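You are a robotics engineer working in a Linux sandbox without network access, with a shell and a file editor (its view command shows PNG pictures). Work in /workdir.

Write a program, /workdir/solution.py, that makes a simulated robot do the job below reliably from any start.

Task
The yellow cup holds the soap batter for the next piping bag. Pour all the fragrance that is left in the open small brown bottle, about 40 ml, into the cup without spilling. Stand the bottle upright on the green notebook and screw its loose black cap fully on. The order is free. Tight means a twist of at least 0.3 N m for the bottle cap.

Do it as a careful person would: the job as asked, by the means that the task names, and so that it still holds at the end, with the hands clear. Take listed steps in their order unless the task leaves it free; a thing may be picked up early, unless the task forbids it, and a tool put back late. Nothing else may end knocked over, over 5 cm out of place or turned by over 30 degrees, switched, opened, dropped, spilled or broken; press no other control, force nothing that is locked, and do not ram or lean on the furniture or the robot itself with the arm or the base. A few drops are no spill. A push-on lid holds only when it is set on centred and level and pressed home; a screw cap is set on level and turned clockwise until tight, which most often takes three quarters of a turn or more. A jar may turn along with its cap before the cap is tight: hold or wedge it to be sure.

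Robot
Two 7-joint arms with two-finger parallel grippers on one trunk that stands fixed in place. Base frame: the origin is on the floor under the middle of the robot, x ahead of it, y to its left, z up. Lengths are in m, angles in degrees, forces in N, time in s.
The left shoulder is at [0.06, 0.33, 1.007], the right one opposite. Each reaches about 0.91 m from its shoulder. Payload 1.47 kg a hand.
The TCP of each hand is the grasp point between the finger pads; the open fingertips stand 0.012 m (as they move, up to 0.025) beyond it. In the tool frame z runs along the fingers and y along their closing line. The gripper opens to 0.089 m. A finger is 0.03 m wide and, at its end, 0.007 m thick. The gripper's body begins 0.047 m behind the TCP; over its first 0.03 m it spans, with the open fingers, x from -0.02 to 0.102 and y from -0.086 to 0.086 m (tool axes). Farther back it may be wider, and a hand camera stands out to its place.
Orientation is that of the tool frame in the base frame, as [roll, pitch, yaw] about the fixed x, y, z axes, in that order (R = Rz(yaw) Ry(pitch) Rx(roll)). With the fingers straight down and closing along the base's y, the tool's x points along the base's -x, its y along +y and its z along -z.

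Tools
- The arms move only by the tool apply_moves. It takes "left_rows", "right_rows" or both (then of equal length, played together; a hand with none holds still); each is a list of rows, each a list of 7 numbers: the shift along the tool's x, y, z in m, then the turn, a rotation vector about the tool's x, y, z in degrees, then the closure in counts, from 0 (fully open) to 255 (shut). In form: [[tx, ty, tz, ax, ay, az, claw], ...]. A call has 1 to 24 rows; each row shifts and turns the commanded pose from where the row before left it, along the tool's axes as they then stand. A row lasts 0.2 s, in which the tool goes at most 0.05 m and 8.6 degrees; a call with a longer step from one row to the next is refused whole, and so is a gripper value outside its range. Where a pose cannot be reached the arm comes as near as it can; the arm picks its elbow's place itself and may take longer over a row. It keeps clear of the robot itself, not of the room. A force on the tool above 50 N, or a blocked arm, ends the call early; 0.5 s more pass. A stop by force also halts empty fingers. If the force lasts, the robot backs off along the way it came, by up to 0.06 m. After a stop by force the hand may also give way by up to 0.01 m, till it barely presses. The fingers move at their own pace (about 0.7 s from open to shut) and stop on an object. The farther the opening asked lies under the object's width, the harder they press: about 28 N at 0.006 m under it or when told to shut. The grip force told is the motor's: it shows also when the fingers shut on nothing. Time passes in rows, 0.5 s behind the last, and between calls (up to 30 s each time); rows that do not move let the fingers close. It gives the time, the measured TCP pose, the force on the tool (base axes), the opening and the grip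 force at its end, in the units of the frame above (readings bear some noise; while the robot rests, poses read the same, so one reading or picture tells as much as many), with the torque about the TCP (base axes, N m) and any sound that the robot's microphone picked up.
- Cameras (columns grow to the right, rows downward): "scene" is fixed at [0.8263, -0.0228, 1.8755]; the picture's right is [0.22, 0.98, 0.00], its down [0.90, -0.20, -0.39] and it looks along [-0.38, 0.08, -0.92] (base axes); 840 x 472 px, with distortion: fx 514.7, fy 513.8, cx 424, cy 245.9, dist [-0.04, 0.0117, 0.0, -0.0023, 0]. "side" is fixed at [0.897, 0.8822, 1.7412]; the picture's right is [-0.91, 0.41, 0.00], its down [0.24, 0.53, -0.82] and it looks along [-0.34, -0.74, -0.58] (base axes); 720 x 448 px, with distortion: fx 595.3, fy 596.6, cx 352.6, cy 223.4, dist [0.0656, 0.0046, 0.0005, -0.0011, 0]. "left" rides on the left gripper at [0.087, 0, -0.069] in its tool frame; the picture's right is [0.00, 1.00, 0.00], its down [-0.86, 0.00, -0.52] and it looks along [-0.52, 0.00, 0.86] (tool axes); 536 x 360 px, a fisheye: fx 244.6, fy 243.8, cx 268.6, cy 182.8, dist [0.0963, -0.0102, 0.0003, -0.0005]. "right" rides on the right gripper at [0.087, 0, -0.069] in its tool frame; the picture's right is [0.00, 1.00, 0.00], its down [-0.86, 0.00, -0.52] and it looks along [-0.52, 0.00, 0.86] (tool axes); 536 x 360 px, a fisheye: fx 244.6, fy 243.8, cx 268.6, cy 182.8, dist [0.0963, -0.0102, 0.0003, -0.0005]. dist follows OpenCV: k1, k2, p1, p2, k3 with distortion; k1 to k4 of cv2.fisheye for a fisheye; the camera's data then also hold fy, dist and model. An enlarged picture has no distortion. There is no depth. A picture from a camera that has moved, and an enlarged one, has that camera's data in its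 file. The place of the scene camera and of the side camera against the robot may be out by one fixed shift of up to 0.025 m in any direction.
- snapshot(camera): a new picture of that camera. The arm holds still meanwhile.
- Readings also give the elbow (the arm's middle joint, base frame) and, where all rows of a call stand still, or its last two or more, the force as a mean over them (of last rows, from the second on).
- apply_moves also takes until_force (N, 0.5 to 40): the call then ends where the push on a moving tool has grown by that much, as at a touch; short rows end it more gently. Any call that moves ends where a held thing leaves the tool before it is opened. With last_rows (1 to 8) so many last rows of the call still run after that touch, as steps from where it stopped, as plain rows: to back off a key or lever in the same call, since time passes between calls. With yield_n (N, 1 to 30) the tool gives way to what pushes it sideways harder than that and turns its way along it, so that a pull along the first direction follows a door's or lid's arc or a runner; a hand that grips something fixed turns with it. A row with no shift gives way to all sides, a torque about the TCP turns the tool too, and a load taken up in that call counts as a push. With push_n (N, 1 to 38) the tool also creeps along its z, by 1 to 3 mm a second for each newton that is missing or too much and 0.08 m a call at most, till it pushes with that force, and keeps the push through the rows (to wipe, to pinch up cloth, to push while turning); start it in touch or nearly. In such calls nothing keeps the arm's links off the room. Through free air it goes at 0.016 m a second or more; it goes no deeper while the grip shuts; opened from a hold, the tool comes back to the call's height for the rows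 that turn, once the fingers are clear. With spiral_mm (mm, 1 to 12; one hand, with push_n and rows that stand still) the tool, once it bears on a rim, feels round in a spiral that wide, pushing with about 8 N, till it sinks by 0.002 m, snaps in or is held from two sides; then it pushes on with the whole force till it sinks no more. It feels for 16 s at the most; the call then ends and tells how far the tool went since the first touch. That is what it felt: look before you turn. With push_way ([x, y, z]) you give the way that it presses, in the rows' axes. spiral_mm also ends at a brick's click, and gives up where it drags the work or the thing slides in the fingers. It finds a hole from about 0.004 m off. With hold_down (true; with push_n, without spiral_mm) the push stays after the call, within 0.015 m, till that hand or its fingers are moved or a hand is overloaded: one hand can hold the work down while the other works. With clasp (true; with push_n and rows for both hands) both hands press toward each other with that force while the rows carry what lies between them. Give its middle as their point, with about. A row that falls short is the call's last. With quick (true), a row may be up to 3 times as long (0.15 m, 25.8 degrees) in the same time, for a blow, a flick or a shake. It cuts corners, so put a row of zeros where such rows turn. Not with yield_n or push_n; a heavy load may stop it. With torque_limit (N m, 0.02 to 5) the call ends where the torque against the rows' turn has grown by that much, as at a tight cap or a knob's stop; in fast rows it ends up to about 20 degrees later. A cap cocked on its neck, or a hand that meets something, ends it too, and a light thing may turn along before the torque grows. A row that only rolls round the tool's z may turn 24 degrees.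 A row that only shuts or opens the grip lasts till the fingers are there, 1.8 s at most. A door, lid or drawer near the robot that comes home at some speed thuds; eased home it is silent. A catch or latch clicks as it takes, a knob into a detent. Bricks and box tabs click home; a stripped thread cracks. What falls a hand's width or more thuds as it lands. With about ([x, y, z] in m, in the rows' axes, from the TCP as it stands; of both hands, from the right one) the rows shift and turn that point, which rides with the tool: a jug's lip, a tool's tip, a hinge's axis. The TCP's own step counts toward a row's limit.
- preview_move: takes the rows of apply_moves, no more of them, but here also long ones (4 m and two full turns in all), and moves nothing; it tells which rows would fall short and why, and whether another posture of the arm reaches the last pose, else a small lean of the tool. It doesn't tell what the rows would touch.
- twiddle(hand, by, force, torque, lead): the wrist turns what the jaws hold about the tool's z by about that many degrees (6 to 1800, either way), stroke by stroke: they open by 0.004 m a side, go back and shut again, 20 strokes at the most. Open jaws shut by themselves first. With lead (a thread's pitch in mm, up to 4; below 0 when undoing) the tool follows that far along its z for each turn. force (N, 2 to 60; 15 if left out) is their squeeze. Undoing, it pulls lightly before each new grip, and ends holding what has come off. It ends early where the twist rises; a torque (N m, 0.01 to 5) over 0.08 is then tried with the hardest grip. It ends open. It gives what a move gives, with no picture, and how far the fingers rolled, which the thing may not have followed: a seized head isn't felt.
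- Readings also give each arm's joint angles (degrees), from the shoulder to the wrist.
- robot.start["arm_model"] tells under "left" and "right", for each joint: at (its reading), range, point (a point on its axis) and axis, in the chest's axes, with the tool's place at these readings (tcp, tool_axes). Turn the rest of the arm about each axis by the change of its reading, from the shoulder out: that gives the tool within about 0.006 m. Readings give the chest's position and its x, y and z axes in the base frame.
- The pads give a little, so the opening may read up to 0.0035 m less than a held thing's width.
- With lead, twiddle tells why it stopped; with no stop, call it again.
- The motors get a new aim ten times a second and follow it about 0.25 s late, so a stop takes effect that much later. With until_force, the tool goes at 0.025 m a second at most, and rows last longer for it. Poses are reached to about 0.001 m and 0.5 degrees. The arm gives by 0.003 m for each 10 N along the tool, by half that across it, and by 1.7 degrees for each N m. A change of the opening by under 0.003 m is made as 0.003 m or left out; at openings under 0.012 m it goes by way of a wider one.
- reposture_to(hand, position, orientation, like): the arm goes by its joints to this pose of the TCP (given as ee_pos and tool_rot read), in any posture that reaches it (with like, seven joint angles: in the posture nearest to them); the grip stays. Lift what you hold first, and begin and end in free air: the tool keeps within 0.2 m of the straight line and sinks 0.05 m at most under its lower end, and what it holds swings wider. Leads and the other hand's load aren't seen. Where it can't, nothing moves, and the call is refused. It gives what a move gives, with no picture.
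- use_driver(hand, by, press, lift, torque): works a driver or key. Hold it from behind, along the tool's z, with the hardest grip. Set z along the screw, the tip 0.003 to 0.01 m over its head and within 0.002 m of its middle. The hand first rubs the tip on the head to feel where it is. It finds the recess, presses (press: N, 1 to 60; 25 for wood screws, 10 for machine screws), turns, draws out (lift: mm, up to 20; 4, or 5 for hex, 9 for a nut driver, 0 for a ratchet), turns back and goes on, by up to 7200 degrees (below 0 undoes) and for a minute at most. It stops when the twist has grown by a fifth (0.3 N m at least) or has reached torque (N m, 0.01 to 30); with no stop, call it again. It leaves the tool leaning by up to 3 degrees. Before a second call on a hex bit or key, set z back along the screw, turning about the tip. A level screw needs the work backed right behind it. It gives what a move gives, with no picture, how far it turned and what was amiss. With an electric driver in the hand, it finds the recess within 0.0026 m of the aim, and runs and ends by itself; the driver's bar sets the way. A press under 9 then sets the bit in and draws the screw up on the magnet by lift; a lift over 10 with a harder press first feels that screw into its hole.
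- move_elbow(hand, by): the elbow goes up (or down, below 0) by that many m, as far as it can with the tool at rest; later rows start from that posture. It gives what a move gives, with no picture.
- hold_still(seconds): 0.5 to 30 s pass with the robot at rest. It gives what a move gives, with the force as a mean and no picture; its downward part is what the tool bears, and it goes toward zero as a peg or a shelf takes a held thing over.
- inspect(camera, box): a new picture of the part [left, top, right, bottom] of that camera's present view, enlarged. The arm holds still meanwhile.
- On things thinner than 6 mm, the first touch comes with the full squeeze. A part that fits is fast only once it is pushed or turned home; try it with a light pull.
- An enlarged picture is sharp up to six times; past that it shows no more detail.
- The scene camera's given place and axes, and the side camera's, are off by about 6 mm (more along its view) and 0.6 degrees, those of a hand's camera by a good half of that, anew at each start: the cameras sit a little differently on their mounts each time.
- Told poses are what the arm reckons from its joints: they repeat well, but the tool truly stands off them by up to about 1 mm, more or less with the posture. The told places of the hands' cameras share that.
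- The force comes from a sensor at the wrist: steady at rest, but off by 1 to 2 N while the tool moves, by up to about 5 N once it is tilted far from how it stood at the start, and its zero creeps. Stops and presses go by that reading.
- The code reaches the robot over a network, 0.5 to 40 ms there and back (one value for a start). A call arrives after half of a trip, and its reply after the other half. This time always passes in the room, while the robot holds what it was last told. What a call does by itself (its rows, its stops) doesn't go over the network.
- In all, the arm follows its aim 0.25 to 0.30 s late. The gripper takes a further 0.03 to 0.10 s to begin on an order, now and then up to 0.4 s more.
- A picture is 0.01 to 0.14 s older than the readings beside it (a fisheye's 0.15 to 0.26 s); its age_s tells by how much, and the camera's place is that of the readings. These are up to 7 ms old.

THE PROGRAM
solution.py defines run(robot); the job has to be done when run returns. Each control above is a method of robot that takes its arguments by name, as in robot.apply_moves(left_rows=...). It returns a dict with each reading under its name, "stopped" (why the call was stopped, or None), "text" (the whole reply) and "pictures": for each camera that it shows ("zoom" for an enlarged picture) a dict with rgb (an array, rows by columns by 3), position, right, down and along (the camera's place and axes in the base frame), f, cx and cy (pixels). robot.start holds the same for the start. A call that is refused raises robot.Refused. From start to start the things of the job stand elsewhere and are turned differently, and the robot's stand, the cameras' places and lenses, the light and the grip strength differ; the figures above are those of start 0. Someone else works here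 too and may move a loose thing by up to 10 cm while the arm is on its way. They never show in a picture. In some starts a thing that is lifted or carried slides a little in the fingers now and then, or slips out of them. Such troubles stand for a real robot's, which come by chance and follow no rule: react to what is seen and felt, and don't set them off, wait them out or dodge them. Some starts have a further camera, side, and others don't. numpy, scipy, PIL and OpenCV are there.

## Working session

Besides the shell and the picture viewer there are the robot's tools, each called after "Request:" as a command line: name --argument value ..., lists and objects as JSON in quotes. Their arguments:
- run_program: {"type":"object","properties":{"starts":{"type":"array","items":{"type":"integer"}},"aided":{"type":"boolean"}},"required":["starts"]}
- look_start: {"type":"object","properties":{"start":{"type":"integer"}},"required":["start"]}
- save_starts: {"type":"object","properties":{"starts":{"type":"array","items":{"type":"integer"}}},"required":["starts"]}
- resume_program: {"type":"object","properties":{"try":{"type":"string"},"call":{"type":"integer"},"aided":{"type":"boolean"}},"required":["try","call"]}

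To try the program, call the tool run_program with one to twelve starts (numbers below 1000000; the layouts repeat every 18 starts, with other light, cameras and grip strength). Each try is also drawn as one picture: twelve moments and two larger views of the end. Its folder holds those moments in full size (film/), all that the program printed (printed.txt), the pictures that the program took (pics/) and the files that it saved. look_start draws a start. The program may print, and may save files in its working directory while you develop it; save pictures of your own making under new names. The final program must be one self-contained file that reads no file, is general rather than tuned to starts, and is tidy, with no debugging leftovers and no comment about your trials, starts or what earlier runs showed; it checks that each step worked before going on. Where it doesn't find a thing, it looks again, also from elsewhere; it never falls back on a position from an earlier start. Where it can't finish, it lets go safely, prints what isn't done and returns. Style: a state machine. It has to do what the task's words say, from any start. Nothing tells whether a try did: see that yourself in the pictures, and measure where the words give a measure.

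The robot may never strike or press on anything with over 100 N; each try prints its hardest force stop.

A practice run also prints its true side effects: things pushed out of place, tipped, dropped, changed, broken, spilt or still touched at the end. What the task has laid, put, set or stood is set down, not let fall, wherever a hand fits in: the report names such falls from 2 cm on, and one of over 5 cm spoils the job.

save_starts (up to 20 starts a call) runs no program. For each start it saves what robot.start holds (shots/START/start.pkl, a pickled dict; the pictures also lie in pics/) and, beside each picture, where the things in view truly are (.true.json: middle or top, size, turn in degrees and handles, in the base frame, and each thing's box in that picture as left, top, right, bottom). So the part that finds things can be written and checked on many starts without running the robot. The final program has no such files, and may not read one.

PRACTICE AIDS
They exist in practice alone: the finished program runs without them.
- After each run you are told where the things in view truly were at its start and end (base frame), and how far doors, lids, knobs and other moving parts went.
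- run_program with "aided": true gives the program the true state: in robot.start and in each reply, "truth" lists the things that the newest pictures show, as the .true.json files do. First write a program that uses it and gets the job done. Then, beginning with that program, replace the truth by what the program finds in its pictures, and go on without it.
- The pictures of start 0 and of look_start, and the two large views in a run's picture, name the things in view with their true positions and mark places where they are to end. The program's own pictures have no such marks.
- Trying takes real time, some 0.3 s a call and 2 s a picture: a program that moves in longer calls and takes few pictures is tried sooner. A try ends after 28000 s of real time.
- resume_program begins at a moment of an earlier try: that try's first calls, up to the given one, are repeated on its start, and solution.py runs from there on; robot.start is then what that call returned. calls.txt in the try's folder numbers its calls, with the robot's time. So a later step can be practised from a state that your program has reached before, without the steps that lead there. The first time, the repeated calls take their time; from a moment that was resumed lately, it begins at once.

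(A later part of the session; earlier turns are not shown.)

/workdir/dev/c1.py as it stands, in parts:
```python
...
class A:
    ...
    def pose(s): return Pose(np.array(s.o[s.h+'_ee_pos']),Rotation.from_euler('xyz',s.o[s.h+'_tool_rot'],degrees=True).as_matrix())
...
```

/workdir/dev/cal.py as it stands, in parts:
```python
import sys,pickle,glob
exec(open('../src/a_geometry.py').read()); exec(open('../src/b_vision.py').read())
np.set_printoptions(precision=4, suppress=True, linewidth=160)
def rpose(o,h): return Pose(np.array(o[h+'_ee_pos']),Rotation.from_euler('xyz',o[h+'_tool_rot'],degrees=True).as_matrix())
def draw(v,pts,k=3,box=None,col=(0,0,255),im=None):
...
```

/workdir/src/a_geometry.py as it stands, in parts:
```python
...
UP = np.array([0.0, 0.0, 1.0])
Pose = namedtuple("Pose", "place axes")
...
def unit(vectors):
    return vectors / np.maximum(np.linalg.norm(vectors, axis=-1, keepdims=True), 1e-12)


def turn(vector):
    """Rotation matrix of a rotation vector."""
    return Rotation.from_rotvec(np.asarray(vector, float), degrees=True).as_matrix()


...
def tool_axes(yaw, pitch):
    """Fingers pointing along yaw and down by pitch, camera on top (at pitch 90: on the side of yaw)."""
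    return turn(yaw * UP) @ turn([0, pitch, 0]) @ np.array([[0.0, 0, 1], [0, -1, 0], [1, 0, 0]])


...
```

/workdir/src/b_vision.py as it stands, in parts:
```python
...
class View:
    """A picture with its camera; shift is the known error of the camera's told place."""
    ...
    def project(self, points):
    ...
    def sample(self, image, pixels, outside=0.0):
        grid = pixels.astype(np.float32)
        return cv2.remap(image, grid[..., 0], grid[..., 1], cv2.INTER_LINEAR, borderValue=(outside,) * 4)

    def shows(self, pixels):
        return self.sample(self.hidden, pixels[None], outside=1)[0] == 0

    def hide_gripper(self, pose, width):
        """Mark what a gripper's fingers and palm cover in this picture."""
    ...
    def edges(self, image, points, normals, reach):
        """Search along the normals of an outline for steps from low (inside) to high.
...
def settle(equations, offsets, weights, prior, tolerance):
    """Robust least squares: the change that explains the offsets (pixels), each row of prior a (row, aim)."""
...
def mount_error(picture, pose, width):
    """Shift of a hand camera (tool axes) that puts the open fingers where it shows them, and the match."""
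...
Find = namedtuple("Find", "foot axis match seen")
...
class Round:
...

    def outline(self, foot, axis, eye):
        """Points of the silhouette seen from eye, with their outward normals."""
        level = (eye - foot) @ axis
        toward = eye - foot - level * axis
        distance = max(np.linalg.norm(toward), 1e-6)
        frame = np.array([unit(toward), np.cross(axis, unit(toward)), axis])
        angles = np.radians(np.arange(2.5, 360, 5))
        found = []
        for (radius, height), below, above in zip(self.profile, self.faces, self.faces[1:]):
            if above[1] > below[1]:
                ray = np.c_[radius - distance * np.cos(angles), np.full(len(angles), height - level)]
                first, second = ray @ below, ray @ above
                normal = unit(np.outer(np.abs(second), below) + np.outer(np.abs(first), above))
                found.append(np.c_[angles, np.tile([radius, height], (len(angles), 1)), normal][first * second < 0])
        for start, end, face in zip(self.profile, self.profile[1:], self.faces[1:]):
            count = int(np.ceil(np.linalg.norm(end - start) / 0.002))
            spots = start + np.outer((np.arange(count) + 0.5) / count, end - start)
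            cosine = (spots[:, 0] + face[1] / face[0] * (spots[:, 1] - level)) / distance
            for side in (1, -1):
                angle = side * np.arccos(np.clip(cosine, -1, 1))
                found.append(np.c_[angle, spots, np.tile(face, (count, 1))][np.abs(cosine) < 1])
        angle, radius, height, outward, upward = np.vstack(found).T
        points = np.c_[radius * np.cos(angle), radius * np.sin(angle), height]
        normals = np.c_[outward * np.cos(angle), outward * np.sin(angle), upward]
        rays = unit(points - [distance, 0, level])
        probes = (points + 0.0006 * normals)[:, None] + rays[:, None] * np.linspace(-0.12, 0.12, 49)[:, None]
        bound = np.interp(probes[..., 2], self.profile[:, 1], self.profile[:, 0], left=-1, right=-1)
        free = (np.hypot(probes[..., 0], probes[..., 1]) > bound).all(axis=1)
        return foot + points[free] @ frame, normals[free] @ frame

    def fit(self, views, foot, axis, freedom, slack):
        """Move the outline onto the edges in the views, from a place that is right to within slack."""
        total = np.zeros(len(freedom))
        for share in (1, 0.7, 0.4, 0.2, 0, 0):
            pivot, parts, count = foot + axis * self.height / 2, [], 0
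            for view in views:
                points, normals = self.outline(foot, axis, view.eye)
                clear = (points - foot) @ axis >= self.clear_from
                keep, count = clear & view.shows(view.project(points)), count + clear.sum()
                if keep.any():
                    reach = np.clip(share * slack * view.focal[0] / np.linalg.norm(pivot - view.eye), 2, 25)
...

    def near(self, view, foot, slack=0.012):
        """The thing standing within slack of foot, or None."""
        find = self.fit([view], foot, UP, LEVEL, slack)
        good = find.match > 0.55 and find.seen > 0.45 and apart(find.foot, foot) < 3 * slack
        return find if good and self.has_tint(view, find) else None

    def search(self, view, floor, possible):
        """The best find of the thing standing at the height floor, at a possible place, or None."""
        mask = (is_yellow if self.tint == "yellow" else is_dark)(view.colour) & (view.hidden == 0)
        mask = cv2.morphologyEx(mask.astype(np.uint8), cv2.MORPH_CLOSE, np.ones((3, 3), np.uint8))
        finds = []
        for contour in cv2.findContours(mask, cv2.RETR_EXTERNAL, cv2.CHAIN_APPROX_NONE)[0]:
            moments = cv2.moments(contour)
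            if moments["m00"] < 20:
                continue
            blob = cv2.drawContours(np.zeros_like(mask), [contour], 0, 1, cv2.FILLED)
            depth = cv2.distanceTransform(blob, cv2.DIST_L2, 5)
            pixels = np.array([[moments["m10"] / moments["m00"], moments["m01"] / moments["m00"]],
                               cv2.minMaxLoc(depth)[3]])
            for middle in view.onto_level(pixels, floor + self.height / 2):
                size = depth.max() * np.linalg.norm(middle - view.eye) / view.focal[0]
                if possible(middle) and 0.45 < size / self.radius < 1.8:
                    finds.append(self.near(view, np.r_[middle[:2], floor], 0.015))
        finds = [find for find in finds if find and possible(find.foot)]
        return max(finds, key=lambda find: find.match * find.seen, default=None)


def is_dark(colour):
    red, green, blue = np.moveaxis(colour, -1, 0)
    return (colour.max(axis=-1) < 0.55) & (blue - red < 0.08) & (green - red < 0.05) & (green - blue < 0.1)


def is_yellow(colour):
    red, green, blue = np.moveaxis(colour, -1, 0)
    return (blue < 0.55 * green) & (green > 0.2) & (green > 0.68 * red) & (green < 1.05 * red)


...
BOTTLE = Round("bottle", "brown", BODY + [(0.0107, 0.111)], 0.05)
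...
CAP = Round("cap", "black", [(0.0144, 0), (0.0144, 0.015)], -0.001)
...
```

View /workdir/m0.png

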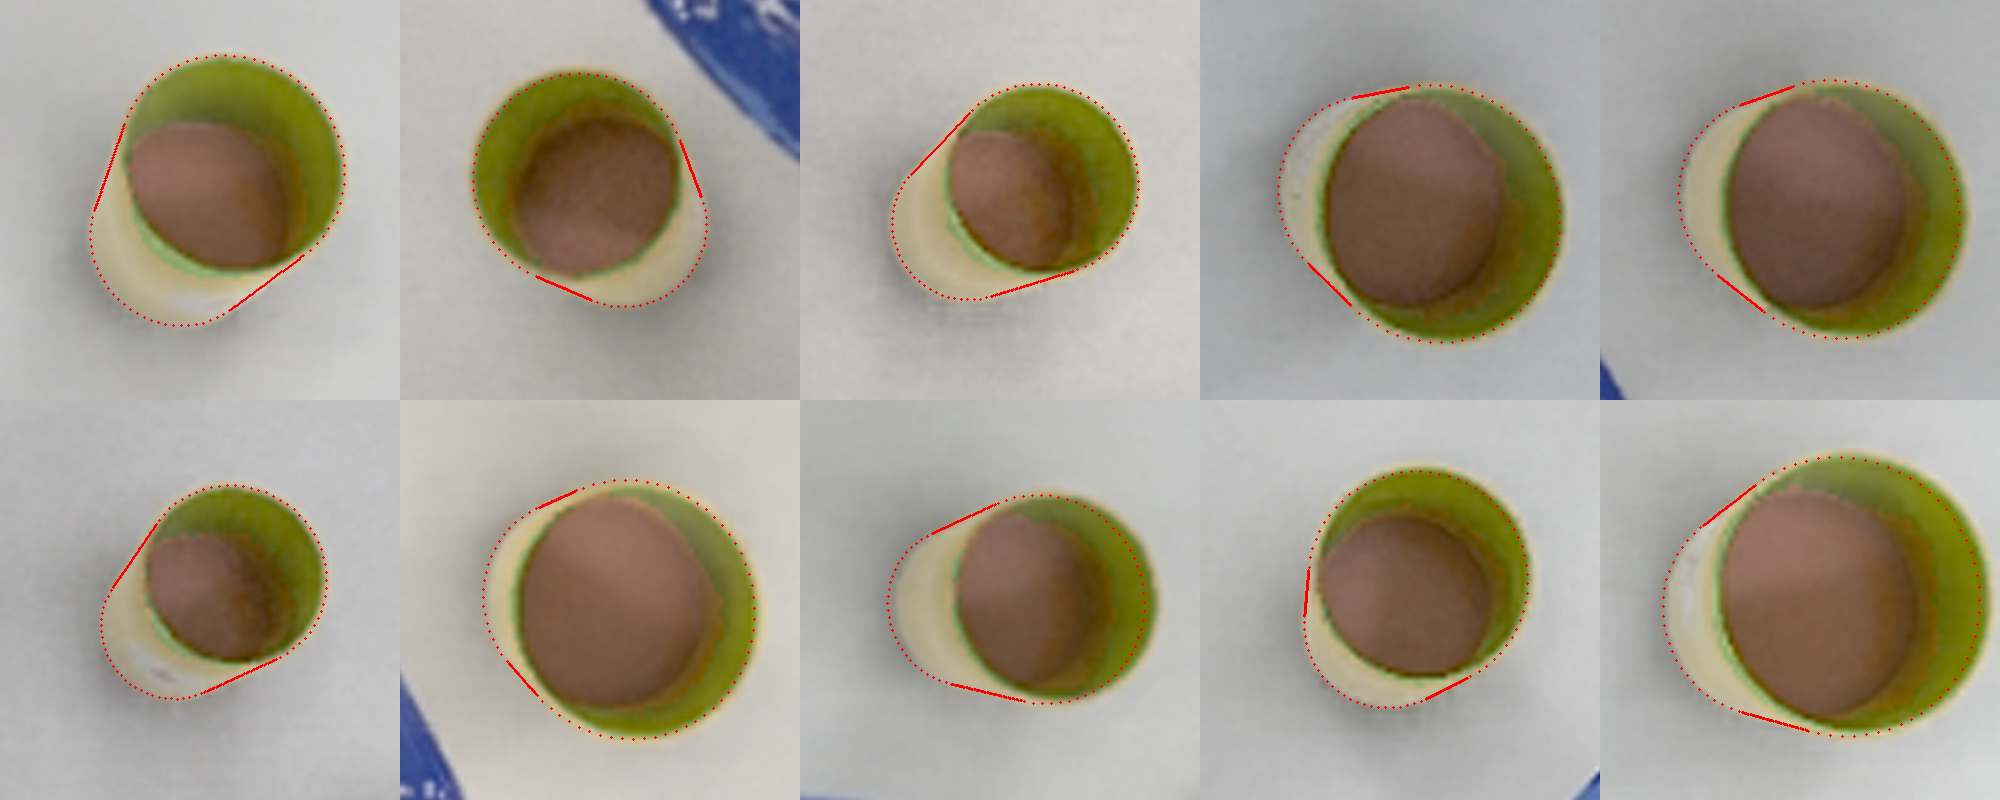

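```bash
cd /workdir/src; python - <<'E'
s=open('b_vision.py').read()
i=s.index('    def outline('); j=s.index('    def near(')
s=s[:i]+'''    def outline(self, foot, axis, eye):
        """Points of the silhouette seen from eye, their outward normals and the length each stands for."""
        level = (eye - foot) @ axis
        toward = eye - foot - level * axis
        distance = max(np.linalg.norm(toward), 1e-6)
        angles, ones = np.radians(np.arange(2.5, 360, 5)), np.ones(72)
        found = []    # rows of: angle, radius, height, normal (out, up), extent (round, out, up)
        for (radius, height), below, above in zip(self.profile, self.faces, self.faces[1:]):
            if above[1] > below[1]:
                ray = np.c_[radius - distance * np.cos(angles), ones * (height - level)]
                first, second = ray @ below, ray @ above
                normal = unit(np.outer(np.abs(second), below) + np.outer(np.abs(first), above))
                rows = np.c_[angles, np.outer(ones, [radius, height]), normal, np.outer(ones, [radius / 11.5, 0, 0])]
                found.append(rows[first * second < 0])
        for start, end, face in zip(self.profile, self.profile[1:], self.faces[1:]):
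            count = int(np.ceil(np.linalg.norm(end - start) / 0.002))
            spots = start + np.outer((np.arange(count) + 0.5) / count, end - start)
            cosine = (spots[:, 0] + face[1] / face[0] * (spots[:, 1] - level)) / distance
            for side in (1, -1):
                rows = np.c_[side * np.arccos(np.clip(cosine, -1, 1)), spots,
                             np.tile([*face, 0, *(end - start) / count], (count, 1))]
                found.append(rows[np.abs(cosine) < 1])
        table = np.vstack(found)
        out = np.c_[np.cos(table[:, 0]), np.sin(table[:, 0]), np.zeros(len(table))]
        points, normals, extents = (out * table[:, [i]] + UP * table[:, [i + 1]] for i in (1, 3, 6))
        rays = unit(points - [distance, 0, level])
        lengths = np.linalg.norm(np.cross(extents + np.cross(UP, out) * table[:, [5]], rays), axis=1)
        probes = (points + 0.0006 * normals)[:, None] + rays[:, None] * np.linspace(-0.12, 0.12, 49)[:, None]
        bound = np.interp(probes[..., 2], self.profile[:, 1], self.profile[:, 0], left=-1, right=-1)
        keep = (np.hypot(probes[..., 0], probes[..., 1]) > bound).all(axis=1) & (points[:, 2] >= self.clear_from)
        frame = np.array([unit(toward), np.cross(axis, unit(toward)), axis])
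        return foot + points[keep] @ frame, normals[keep] @ frame, lengths[keep]

    def fit(self, views, foot, axis, freedom, slack):
        """Move the outline onto the edges in the views, from a place that is right to within slack."""
        total = np.zeros(len(freedom))
        for share in (1, 0.7, 0.4, 0.2, 0, 0):
            pivot, parts, whole = foot + axis * self.height / 2, [], 0.0
            for view in views:
                points, normals, lengths = self.outline(foot, axis, view.eye)
                shown, whole = view.shows(points), whole + lengths.sum()
                if shown.any():
                    points, normals, lengths = points[shown], normals[shown], lengths[shown]
                    reach = np.clip(share * slack * view.focal[0] / np.linalg.norm(pivot - view.eye), 2, 25)
                    image = view.unyellow if self.tint == "yellow" else view.brightness
                    offsets, weights, scale = view.edges(image, points, normals, reach)
                    motion = np.c_[normals, np.cross(points - pivot, normals)] @ freedom.T
                    parts.append(np.c_[offsets, weights, lengths, motion * scale[:, None]])
            if not parts:
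                return Find(foot, axis, 0.0, 0.0)
            table = np.vstack(parts)
            offsets, weights, lengths = table[:, :3].T
            change = settle(table[:, 3:], offsets, weights * np.sqrt(lengths / 0.002),
                            (np.eye(len(total)), -total), max(0.8, reach / 3))
            total, motion = total + change, change @ freedom
            axis = turn(np.degrees(motion[3:])) @ axis
            foot = pivot + motion[:3] - axis * self.height / 2
        match = np.average(weights * (np.abs(offsets) < 1.3), weights=lengths)
        return Find(foot, axis, float(match), float(lengths.sum() / whole))

    def has_tint(self, view, find):
        """Whether the picture has this thing's colour just inside the outline of a find."""
        points, normals, lengths = self.outline(find.foot, find.axis, view.eye)
        shown = view.shows(points) & view.shows(points - 0.005 * normals)
        if not shown.any():
            return False
        colours = view.sample(view.colour, view.project(points - 0.005 * normals)[None, shown])[0]
        if self.tint == "yellow":
            return np.average(is_yellow(colours), weights=lengths[shown]) > 0.35
        colour = np.median(colours, axis=0)
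        return is_dark(colour) and (self.tint == "brown") == (colour[0] > 1.1 * colour[1:].mean())

'''+s[j:]
s=s.replace('''    def shows(self, pixels):
        return self.sample(self.hidden, pixels[None], outside=1)[0] == 0
''','''    def shows(self, points):
        if len(points) == 0:
            return np.zeros(0, bool)
        return self.sample(self.hidden, self.project(points)[None], outside=1)[0] == 0
''')
s=s.replace('''mask = (is_yellow if self.tint == "yellow" else is_dark)(view.colour) & (view.hidden == 0)''','''mask = (view.unyellow < 0.57 if self.tint == "yellow" else is_dark(view.colour)) & (view.hidden == 0)''')
open('b_vision.py','w').write(s)
E
cd ../dev; python v1.py scene; python v1.py side | cut -c1-110
```

```text
0 scene | -10   5 m1.00 s1.0 | -12   6 m1.00 s1.0 | -11   7 m1.00 s1.0 |  -8   4 0.3s
1 scene |  -3  -4 m1.00 s1.0 |  -3  -6 m1.00 s1.0 |  -3  -3 m1.00 s1.0 |   3  -7 0.3s
2 scene |   0  -3 m1.00 s1.0 |  -2  -2 m1.00 s1.0 |   1   5 m0.89 s1.0 |   2  -6 0.3s
3 scene | -12   0 m1.00 s1.0 | -16  -1 m1.00 s1.0 | -14   4 m0.99 s1.0 | -13  -6 0.3s
4 scene |  -3   3 m1.00 s1.0 |  -6   1 m1.00 s1.0 |  -4   5 m0.99 s1.0 |  -0  -1 0.5s
5 scene |   0  -0 m1.00 s1.0 |  -2  -1 m1.00 s1.0 |  -0   5 m0.74 s1.0 |  -2  -1 0.3s
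6 scene |   1  -4 m1.00 s1.0 |   0  -4 m1.00 s1.0 |   2  -3 m1.00 s1.0 |   3  -3 0.2s
7 scene |  -5   1 m1.00 s1.0 |  -5   2 m1.00 s1.0 |  -3   0 m1.00 s1.0 |  -5   2 0.4s
8 scene |  11  -1 m1.00 s1.0 |  10  -1 m1.00 s1.0 |  10   0 m1.00 s1.0 |  12  -3 0.3s
9 scene |   5   3 m1.00 s1.0 |   3   3 m1.00 s1.0 |   6   7 m1.00 s1.0 |   3  -2 0.3s
10 scene |  -3   0 m1.00 s1.0 |  -3   0 m1.00 s1.0 |  -3   3 m0.91 s1.0 |   0   1 0.3s
11 scene |   9  -3 m1.00 s1.0 |   0   0 m1.00 s1.0 |   9  -0 m0.91 s1.0 |   7  -1 0.3s
12 scene |   0   3 m1.00 s1.0 |  -0   4 m1.00 s1.0 |   0   6 m1.00 s1.0 |  -2   6 0.4s
13 scene |  -7  -1 m1.00 s1.0 |  -7  -3 m1.00 s1.0 |  -9  -1 m1.00 s1.0 |  -5   1 0.3s
14 scene |   9  -8 m1.00 s1.0 |   8  -8 m1.00 s1.0 |   9  -2 m0.70 s1.0 |   7 -10 0.2s
15 scene |  14   6 m1.00 s1.0 |  11   5 m1.00 s1.0 |  14  11 m0.87 s1.0 |  13  -2 0.3s
16 scene |  10   6 m1.00 s1.0 |  10   4 m1.00 s1.0 |   8   6 m0.90 s1.0 |  10   4 0.3s
17 scene |  -8 -19 m1.00 s1.0 |  -9 -20 m1.00 s1.0 |  -8 -16 m1.00 s1.0 |  -7 -18 0.3s
900 scene |  -2   2 m1.00 s1.0 |  -4   1 m1.00 s1.0 |  -5   4 m0.91 s1.0 |   1   0 0.2s
901 scene |   1  -1 m1.00 s1.0 |  -0  -1 m1.00 s1.0 |   3   2 m0.81 s1.0 |   1  -5 0.4s
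902 scene |   2  -8 m1.00 s1.0 |   1  -7 m1.00 s1.0 |   5  -6 m1.00 s1.0 |   1 -10 0.4s
903 scene | none               |   0   0 m1.00 s1.0 |  -1   5 m0.82 s1.0 |  -1  -5 0.3s
904 scene |   3  -8 m1.00 s1.0 |  -1  -9 m1.00 s1.0 |   3  -4 m0.94 s1.0 |   3 -12 0.4s
905 scene |  13   3 m1.00 s1.0 |  13   2 m1.00 s1.0 |  11   4 m0.95 s1.0 |  13   6 0.3s
906 scene |   2 -14 m1.00 s1.0 |   2 -15 m1.00 s1.0 |   2 -11 m1.00 s1.0 |   5 -15 0.4s
907 scene |  -2   4 m1.00 s1.0 |  -5   6 m1.00 s1.0 |   2   9 m0.75 s1.0 |  -6   4 0.4s
908 scene |   2  -7 m1.00 s1.0 |   0  -7 m1.00 s1.0 |   4  -5 m0.83 s1.0 |  -2 -10 0.3s
909 scene |  -2  -9 m1.00 s1.0 |  -3  -9 m1.00 s1.0 |  -2  -6 m0.81 s1.0 |  -2 -13 0.3s
910 scene |   0   5 m1.00 s1.0 |  -1   5 m1.00 s1.0 |  -2   7 m1.00 s1.0 |   4   5 0.4s
911 scene |   4   2 m1.00 s1.0 |   2   2 m1.00 s1.0 |   4   5 m0.99 s1.0 |   0   3 0.3s
912 scene |  -2  -1 m1.00 s1.0 |  -4  -2 m1.00 s1.0 |  -2   4 m0.82 s1.0 |  -4  -2 0.3s
913 scene |   7   3 m1.00 s1.0 |   4   0 m1.00 s1.0 |   4   6 m0.74 s1.0 |   6  -1 0.3s
914 scene |  14   5 m1.00 s1.0 |  15   4 m1.00 s1.0 |  13   5 m1.00 s1.0 |  16  10 0.3s
915 scene |  17   1 m1.00 s1.0 |  14   1 m1.00 s1.0 |  18   6 m0.78 s1.0 |  16  -3 0.3s
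916 scene |  -3   4 m1.00 s1.0 |  -6   3 m1.00 s1.0 |  -6   7 m0.93 s1.0 |  -6  -2 0.3s
917 scene |  13   2 m1.00 s1.0 |  13   3 m1.00 s1.0 |  14   8 m0.94 s1.0 |  14   3 0.5s
918 scene |   3  -4 m1.00 s1.0 |  -1  -4 m1.00 s1.0 |   1   0 m0.73 s1.0 |   3  -8 0.3s
919 scene |   1  -7 m1.00 s1.0 |  -1  -8 m1.00 s1.0 |   2  -5 m0.79 s1.0 |   2 -12 0.4s
0 side  |  -8 -19 m0.99 s1.0 | -12 -14 m1.00 s1.0 | -10 -16 m0.91 s1.0 | none 0.3s
1 side  |  -1  -8 m0.91 s1.0 |  -0  -7 m1.00 s1.0 |  -1  -9 m1.00 s1.0 | none 0.3s
2 side  |  -4 -12 m1.00 s1.0 |  -6 -10 m1.00 s1.0 |  -3  -6 m0.91 s1.0 | none 0.3s
3 side  |   9  22 m1.00 s1.0 |   5  23 m1.00 s1.0 |  10  30 m0.92 s1.0 |   3  13 0.5s
4 side  |  -3 -13 m1.00 s1.0 |  -5 -11 m1.00 s1.0 |  -6 -10 m0.77 s1.0 | none 0.3s
5 side  |  -0  14 m1.00 s1.0 |  -1  13 m1.00 s1.0 |   1  17 m0.87 s1.0 |   0  13 0.3s
6 side  |  10  14 m1.00 s1.0 |   7  13 m1.00 s1.0 |  12  22 m1.00 s1.0 |   8   6 0.4s
7 side  |   3  16 m1.00 s1.0 |   0  13 m1.00 s1.0 |   2  21 m0.99 s1.0 |   5   2 0.4s
8 side  |   4  15 m1.00 s1.0 |   1  12 m1.00 s1.0 |   4  20 m1.00 s1.0 |   1   2 0.3s
9 side  |  -7  10 m1.00 s1.0 |  -9   8 m1.00 s1.0 |  -8  16 m0.91 s1.0 |  -5  -2 0.4s
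10 side  |  -7  26 m1.00 s1.0 | -12  25 m1.00 s1.0 |  -9  41 m0.90 s1.0 |  -6  12 0.3s
11 side  |  -8  11 m0.99 s1.0 |   0   0 m1.00 s1.0 |  -9  15 m1.00 s1.0 | -10   8 0.3s
12 side  |  -6   8 m1.00 s1.0 |  -6   6 m1.00 s1.0 |  -6  13 m1.00 s1.0 |  -5   3 0.4s
13 side  |   0  -8 m0.99 s1.0 |  -3  -7 m1.00 s1.0 |  -3  -7 m0.95 s1.0 | none 0.3s
14 side  |  -1   9 m1.00 s1.0 |  -2   9 m1.00 s1.0 |  -1  13 m0.88 s1.0 |  -1   6 0.3s
15 side  |  -4   2 m1.00 s1.0 |  -6   1 m1.00 s1.0 |  -4   4 m1.00 s1.0 |  -5  -5 0.3s
16 side  | -19  25 m1.00 s1.0 | -25  25 m1.00 s1.0 | -24  34 m1.00 s1.0 | -28  11 0.3s
17 side  |  -9   6 m1.00 s1.0 | -10   5 m1.00 s1.0 | -10   9 m0.88 s1.0 |  -7   3 0.4s
900 side  |  -2  11 m0.99 s1.0 |  -4  11 m1.00 s1.0 |  -4  15 m0.98 s1.0 |  -1   6 0.3s
901 side  |  -1  14 m0.99 s1.0 |  -2  12 m1.00 s1.0 |  -1  16 m0.89 s1.0 |   1   6 0.3s
902 side  |   1   2 m1.00 s1.0 |  -0   1 m1.00 s1.0 |   3   6 m1.00 s1.0 |   3  -6 0.3s
903 side  | -18   9 m0.96 s1.0 |   0   0 m1.00 s1.0 | -24  19 m1.00 s1.0 | -18  -2 0.3s
904 side  |   4   1 m1.00 s1.0 |   1   1 m1.00 s1.0 |   3   3 m1.00 s1.0 |   5  -5 0.3s
905 side  |  -8   3 m1.00 s1.0 |  -8   2 m1.00 s1.0 |  -8   9 m0.90 s1.0 |  -5   2 0.2s
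906 side  |  -3  -6 m1.00 s1.0 |  -5  -8 m1.00 s1.0 |  -4  -1 m1.00 s1.0 |  -0 -12 0.3s
907 side  |  -3   1 m1.00 s1.0 |  -3   1 m1.00 s1.0 |  -2   1 m0.87 s1.0 |  -0  -3 0.3s
908 side  |  -6  22 m1.00 s1.0 |  -9  16 m1.00 s1.0 |  -8  29 m1.00 s1.0 |  -7   3 0.3s
909 side  | -15  24 m1.00 s1.0 | -16  22 m1.00 s1.0 | -15  31 m0.88 s1.0 | -11  11 0.3s
910 side  |  -2   3 m0.99 s1.0 |  -1   4 m1.00 s1.0 |  -2   7 m0.95 s1.0 |   4   6 0.2s
911 side  |   3   4 m0.94 s1.0 |   1   5 m1.00 s1.0 |   4  10 m1.00 s1.0 |  -2   0 0.4s
912 side  |   7  -4 m0.99 s1.0 |   7  -4 m1.00 s1.0 |   6  -3 m1.00 s1.0 | none 0.2s
913 side  | -10   1 m0.97 s1.0 | -10   3 m1.00 s1.0 | -12   2 m0.95 s1.0 | -12   6 0.3s
914 side  |  -3   7 m1.00 s1.0 |  -4   5 m1.00 s1.0 |  -3  12 m0.89 s1.0 |  -1   3 0.3s
915 side  |   6   5 m1.00 s1.0 |   5   4 m1.00 s1.0 |   5   6 m1.00 s1.0 |   7  -4 0.3s
916 side  |  -9  27 m1.00 s1.0 | -13  23 m1.00 s1.0 | -13  32 m1.00 s1.0 | -11   8 0.4s
917 side  |  -1 -18 m0.99 s1.0 |  -2 -13 m1.00 s1.0 |  -3 -14 m0.81 s1.0 | none 0.2s
918 side  |   4   6 m0.95 s1.0 |   1   8 m1.00 s1.0 |   3  10 m0.89 s1.0 |   4   1 0.3s
919 side  |  -4  -3 m0.99 s1.0 |  -4  -7 m1.00 s1.0 |  -5  -1 m0.89 s1.0 |   3 -13 0.3s
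```

```bash
cd /workdir/src; python - <<'E'
s=open('b_vision.py').read()
i=s.index('    def search(')
s=s[:i]+'''    def in_grip(self, view, pose, foot, axis, slides):
        """The thing between the pads of the tool at pose, tried from foot and after each of the slides."""
        across, closing, along = pose.axes.T
        freedom = np.array([[*0.012 * across, 0, 0, 0], [*0.012 * along, 0, 0, 0], [*0.001 * closing, 0, 0, 0],
                            [0, 0, 0, *0.03 * closing]])
        best = self.fit([view], foot, axis, freedom, 0.004)
        for slide in slides if best.match < 0.85 else []:
            other = self.fit([view], foot + slide, axis, freedom, 0.006)
            best = max(best, other, key=lambda find: find.match * np.sqrt(find.seen))
        return best if best.match > 0.55 and best.seen > 0.2 else None

'''+s[i:]
open('b_vision.py','w').write(s)
E
cat > ../dev/v3.py <<'E'
from cal import *
import time
for run,start in (('007_start0',0),('006_start0',0),('009_start2',2)):
    st=pickle.load(open(f'../shots/{start}/start.pkl','rb')); L=pickle.load(open(f'../runs/{run}/log.pkl','rb')); ims=[]
    for h in ('left','right'):
        p0=rpose(st,h); sh,m=mount_error(st['pictures'][h],p0,st[h+'_gripper_width']); pic=st['pictures'][h]
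        cp=p0.axes.T@(pic['position']-p0.place); cA=np.array([pic['right'],pic['down'],pic['along']])@p0.axes
        prev=None
        for tag,o in L:
            if h not in o['pictures'] or 'truth' not in o: continue
            pic=o['pictures'][h]; A=np.array([pic['right'],pic['down'],pic['along']]); R=Rotation.from_matrix(A.T@cA).as_matrix(); pose=Pose(pic['position']-R@cp,R)
            T=BOTTLE if h=='left' else CAP
            tr=[t for t in o['truth'] if t['name']==('fragrance bottle' if h=='left' else 'bottle cap')]
            if not tr: continue
            c=R.T@(tr[0]['centre']-pose.place)
            if np.linalg.norm(c)>0.04: continue
            v=View(pic,R@sh); v.hide_gripper(pose,0.047 if h=='left' else 0.0285)
            if h=='left': a=R@tool_axes(0,15).T@UP; foot=pose.place-0.05*a+0.006*R[:,2]; sl=[a*d for d in (0.008,-0.008,-0.016,-0.024)]
            else: a=-R[:,2]; foot=pose.place-0.028*a; sl=[R[:,0]*d for d in (0.006,-0.006,0.012,-0.012)]
            t0=time.time(); f=T.in_grip(v,pose,foot,a,sl)
            if f is None: print(run,h,tag,'none'); continue
            e=R.T@(f.foot+f.axis*(0.056 if h=='left' else 0.008)-tr[0]['centre'])
            print(run,h,tag,'true',np.round(c*1000),'err',np.round(e*1000,1),'tilt %.1f'%(np.degrees(np.cross(a,f.axis)@R[:,1])),tr[0]['tilt'],'m %.2f s %.2f %.2fs'%(f.match,f.seen,time.time()-t0))
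            ims.append(draw(v,T.outline(f.foot,f.axis,v.eye)[0],2)[160:,300:800])
    while len(ims)%4: ims.append(ims[0]*0)
    if run.startswith('009'): cv2.imwrite('../m0.png',np.vstack([np.hstack(ims[i:i+4]) for i in range(0,len(ims),4)]))
E
cd ../dev; python v3.py
```

```text
007_start0 left held true [ 9. -1.  3.] err [-1.5  0.6 -1.7] tilt 0.7 0 m 0.86 s 0.51 0.05s
007_start0 left p30 true [ 9. -0.  3.] err [-2.   0.4 -1.2] tilt 0.4 30 m 0.72 s 0.49 0.05s
007_start0 left p60 true [5. 0. 3.] err [-2.1  0.  -3. ] tilt 0.4 60 m 0.81 s 0.41 0.06s
007_start0 left p75 true [ 5. -1.  3.] err [-1.   1.  -5.4] tilt -0.1 75 m 0.67 s 0.42 0.05s
007_start0 left p82 true [ 5. -0.  3.] err [-1.7  0.6 -3.3] tilt 0.3 82 m 0.86 s 0.41 0.05s
007_start0 left p88 true [ 5. -0.  3.] err [-1.5  0.5 -2.9] tilt 0.5 88 m 0.83 s 0.41 0.05s
007_start0 left p94 true [ 6. -1.  3.] err [-2.2  0.9 -3.2] tilt 0.5 94 m 0.73 s 0.41 0.05s
007_start0 left p100 true [ 5. -1.  3.] err [-2.   1.4 -3.1] tilt 0.1 100 m 0.77 s 0.44 0.05s
007_start0 left p110 true [ 6. -1.  3.] err [-2.5  0.8 -2.9] tilt 0.4 110 m 0.78 s 0.44 0.05s
007_start0 left p120 true [ 5. -1.  2.] err [-1.6  1.6 -2.6] tilt 0.2 120 m 0.85 s 0.43 0.01s
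007_start0 left p130 true [ 5. -1.  3.] err [-1.7  1.3 -2.8] tilt 0.3 130 m 0.85 s 0.41 0.01s
007_start0 left p140 true [ 5. -1.  3.] err [-1.4  1.4 -3. ] tilt 0.3 140 m 0.87 s 0.41 0.04s
007_start0 left p150 true [ 5. -1.  2.] err [-1.7  1.1 -2.4] tilt 0.4 150 m 0.84 s 0.42 0.04s
007_start0 left p160 true [ 5. -1.  3.] err [-1.6  0.7 -2.9] tilt 0.3 160 m 0.82 s 0.43 0.04s
007_start0 left pend true [5. 0. 3.] err [-1.4 -0.3 -2.4] tilt 0.7 1 m 0.82 s 0.42 0.04s
006_start0 left at true [8. 0. 6.] err [-0.3  0.9 -2. ] tilt 1.0 0 m 0.85 s 0.51 0.04s
006_start0 left held true [8. 0. 5.] err [-1.4 -0.1 -1.2] tilt 1.1 0 m 0.86 s 0.51 0.01s
009_start2 left cleft true [ 8. -2.  4.] err [0.3 1.7 0.2] tilt 1.6 0 m 0.93 s 0.53 0.01s
009_start2 left cleft true [ 8. -3.  4.] err [-0.1  2.2 -0.6] tilt 0.8 0 m 0.87 s 0.54 0.01s
009_start2 left cleft true [-16.  -2.  14.] err [ 0.7  2.  -0.4] tilt 0.5 0 m 0.90 s 0.58 0.05s
009_start2 left cleft true [ 8. -2.  5.] err [0.3 2.4 0. ] tilt 1.1 0 m 0.84 s 0.56 0.05s
009_start2 left cleft true [ 8. -2.  5.] err [ 0.7  2.3 -0.4] tilt 0.3 0 m 0.56 s 0.57 0.05s
009_start2 right r true [-1. -1. 21.] err [-1.3  0.3  1.1] tilt 0.0 0 m 1.00 s 0.55 0.01s
009_start2 right r true [-1. -0. 21.] err [-1.7  0.1  1.2] tilt 0.2 0 m 0.95 s 0.56 0.01s
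009_start2 right cright true [ 5. -1. 28.] err [ 6.7  0.4 -7.9] tilt -0.4 2 m 0.76 s 0.54 0.03s
009_start2 right cright none
```

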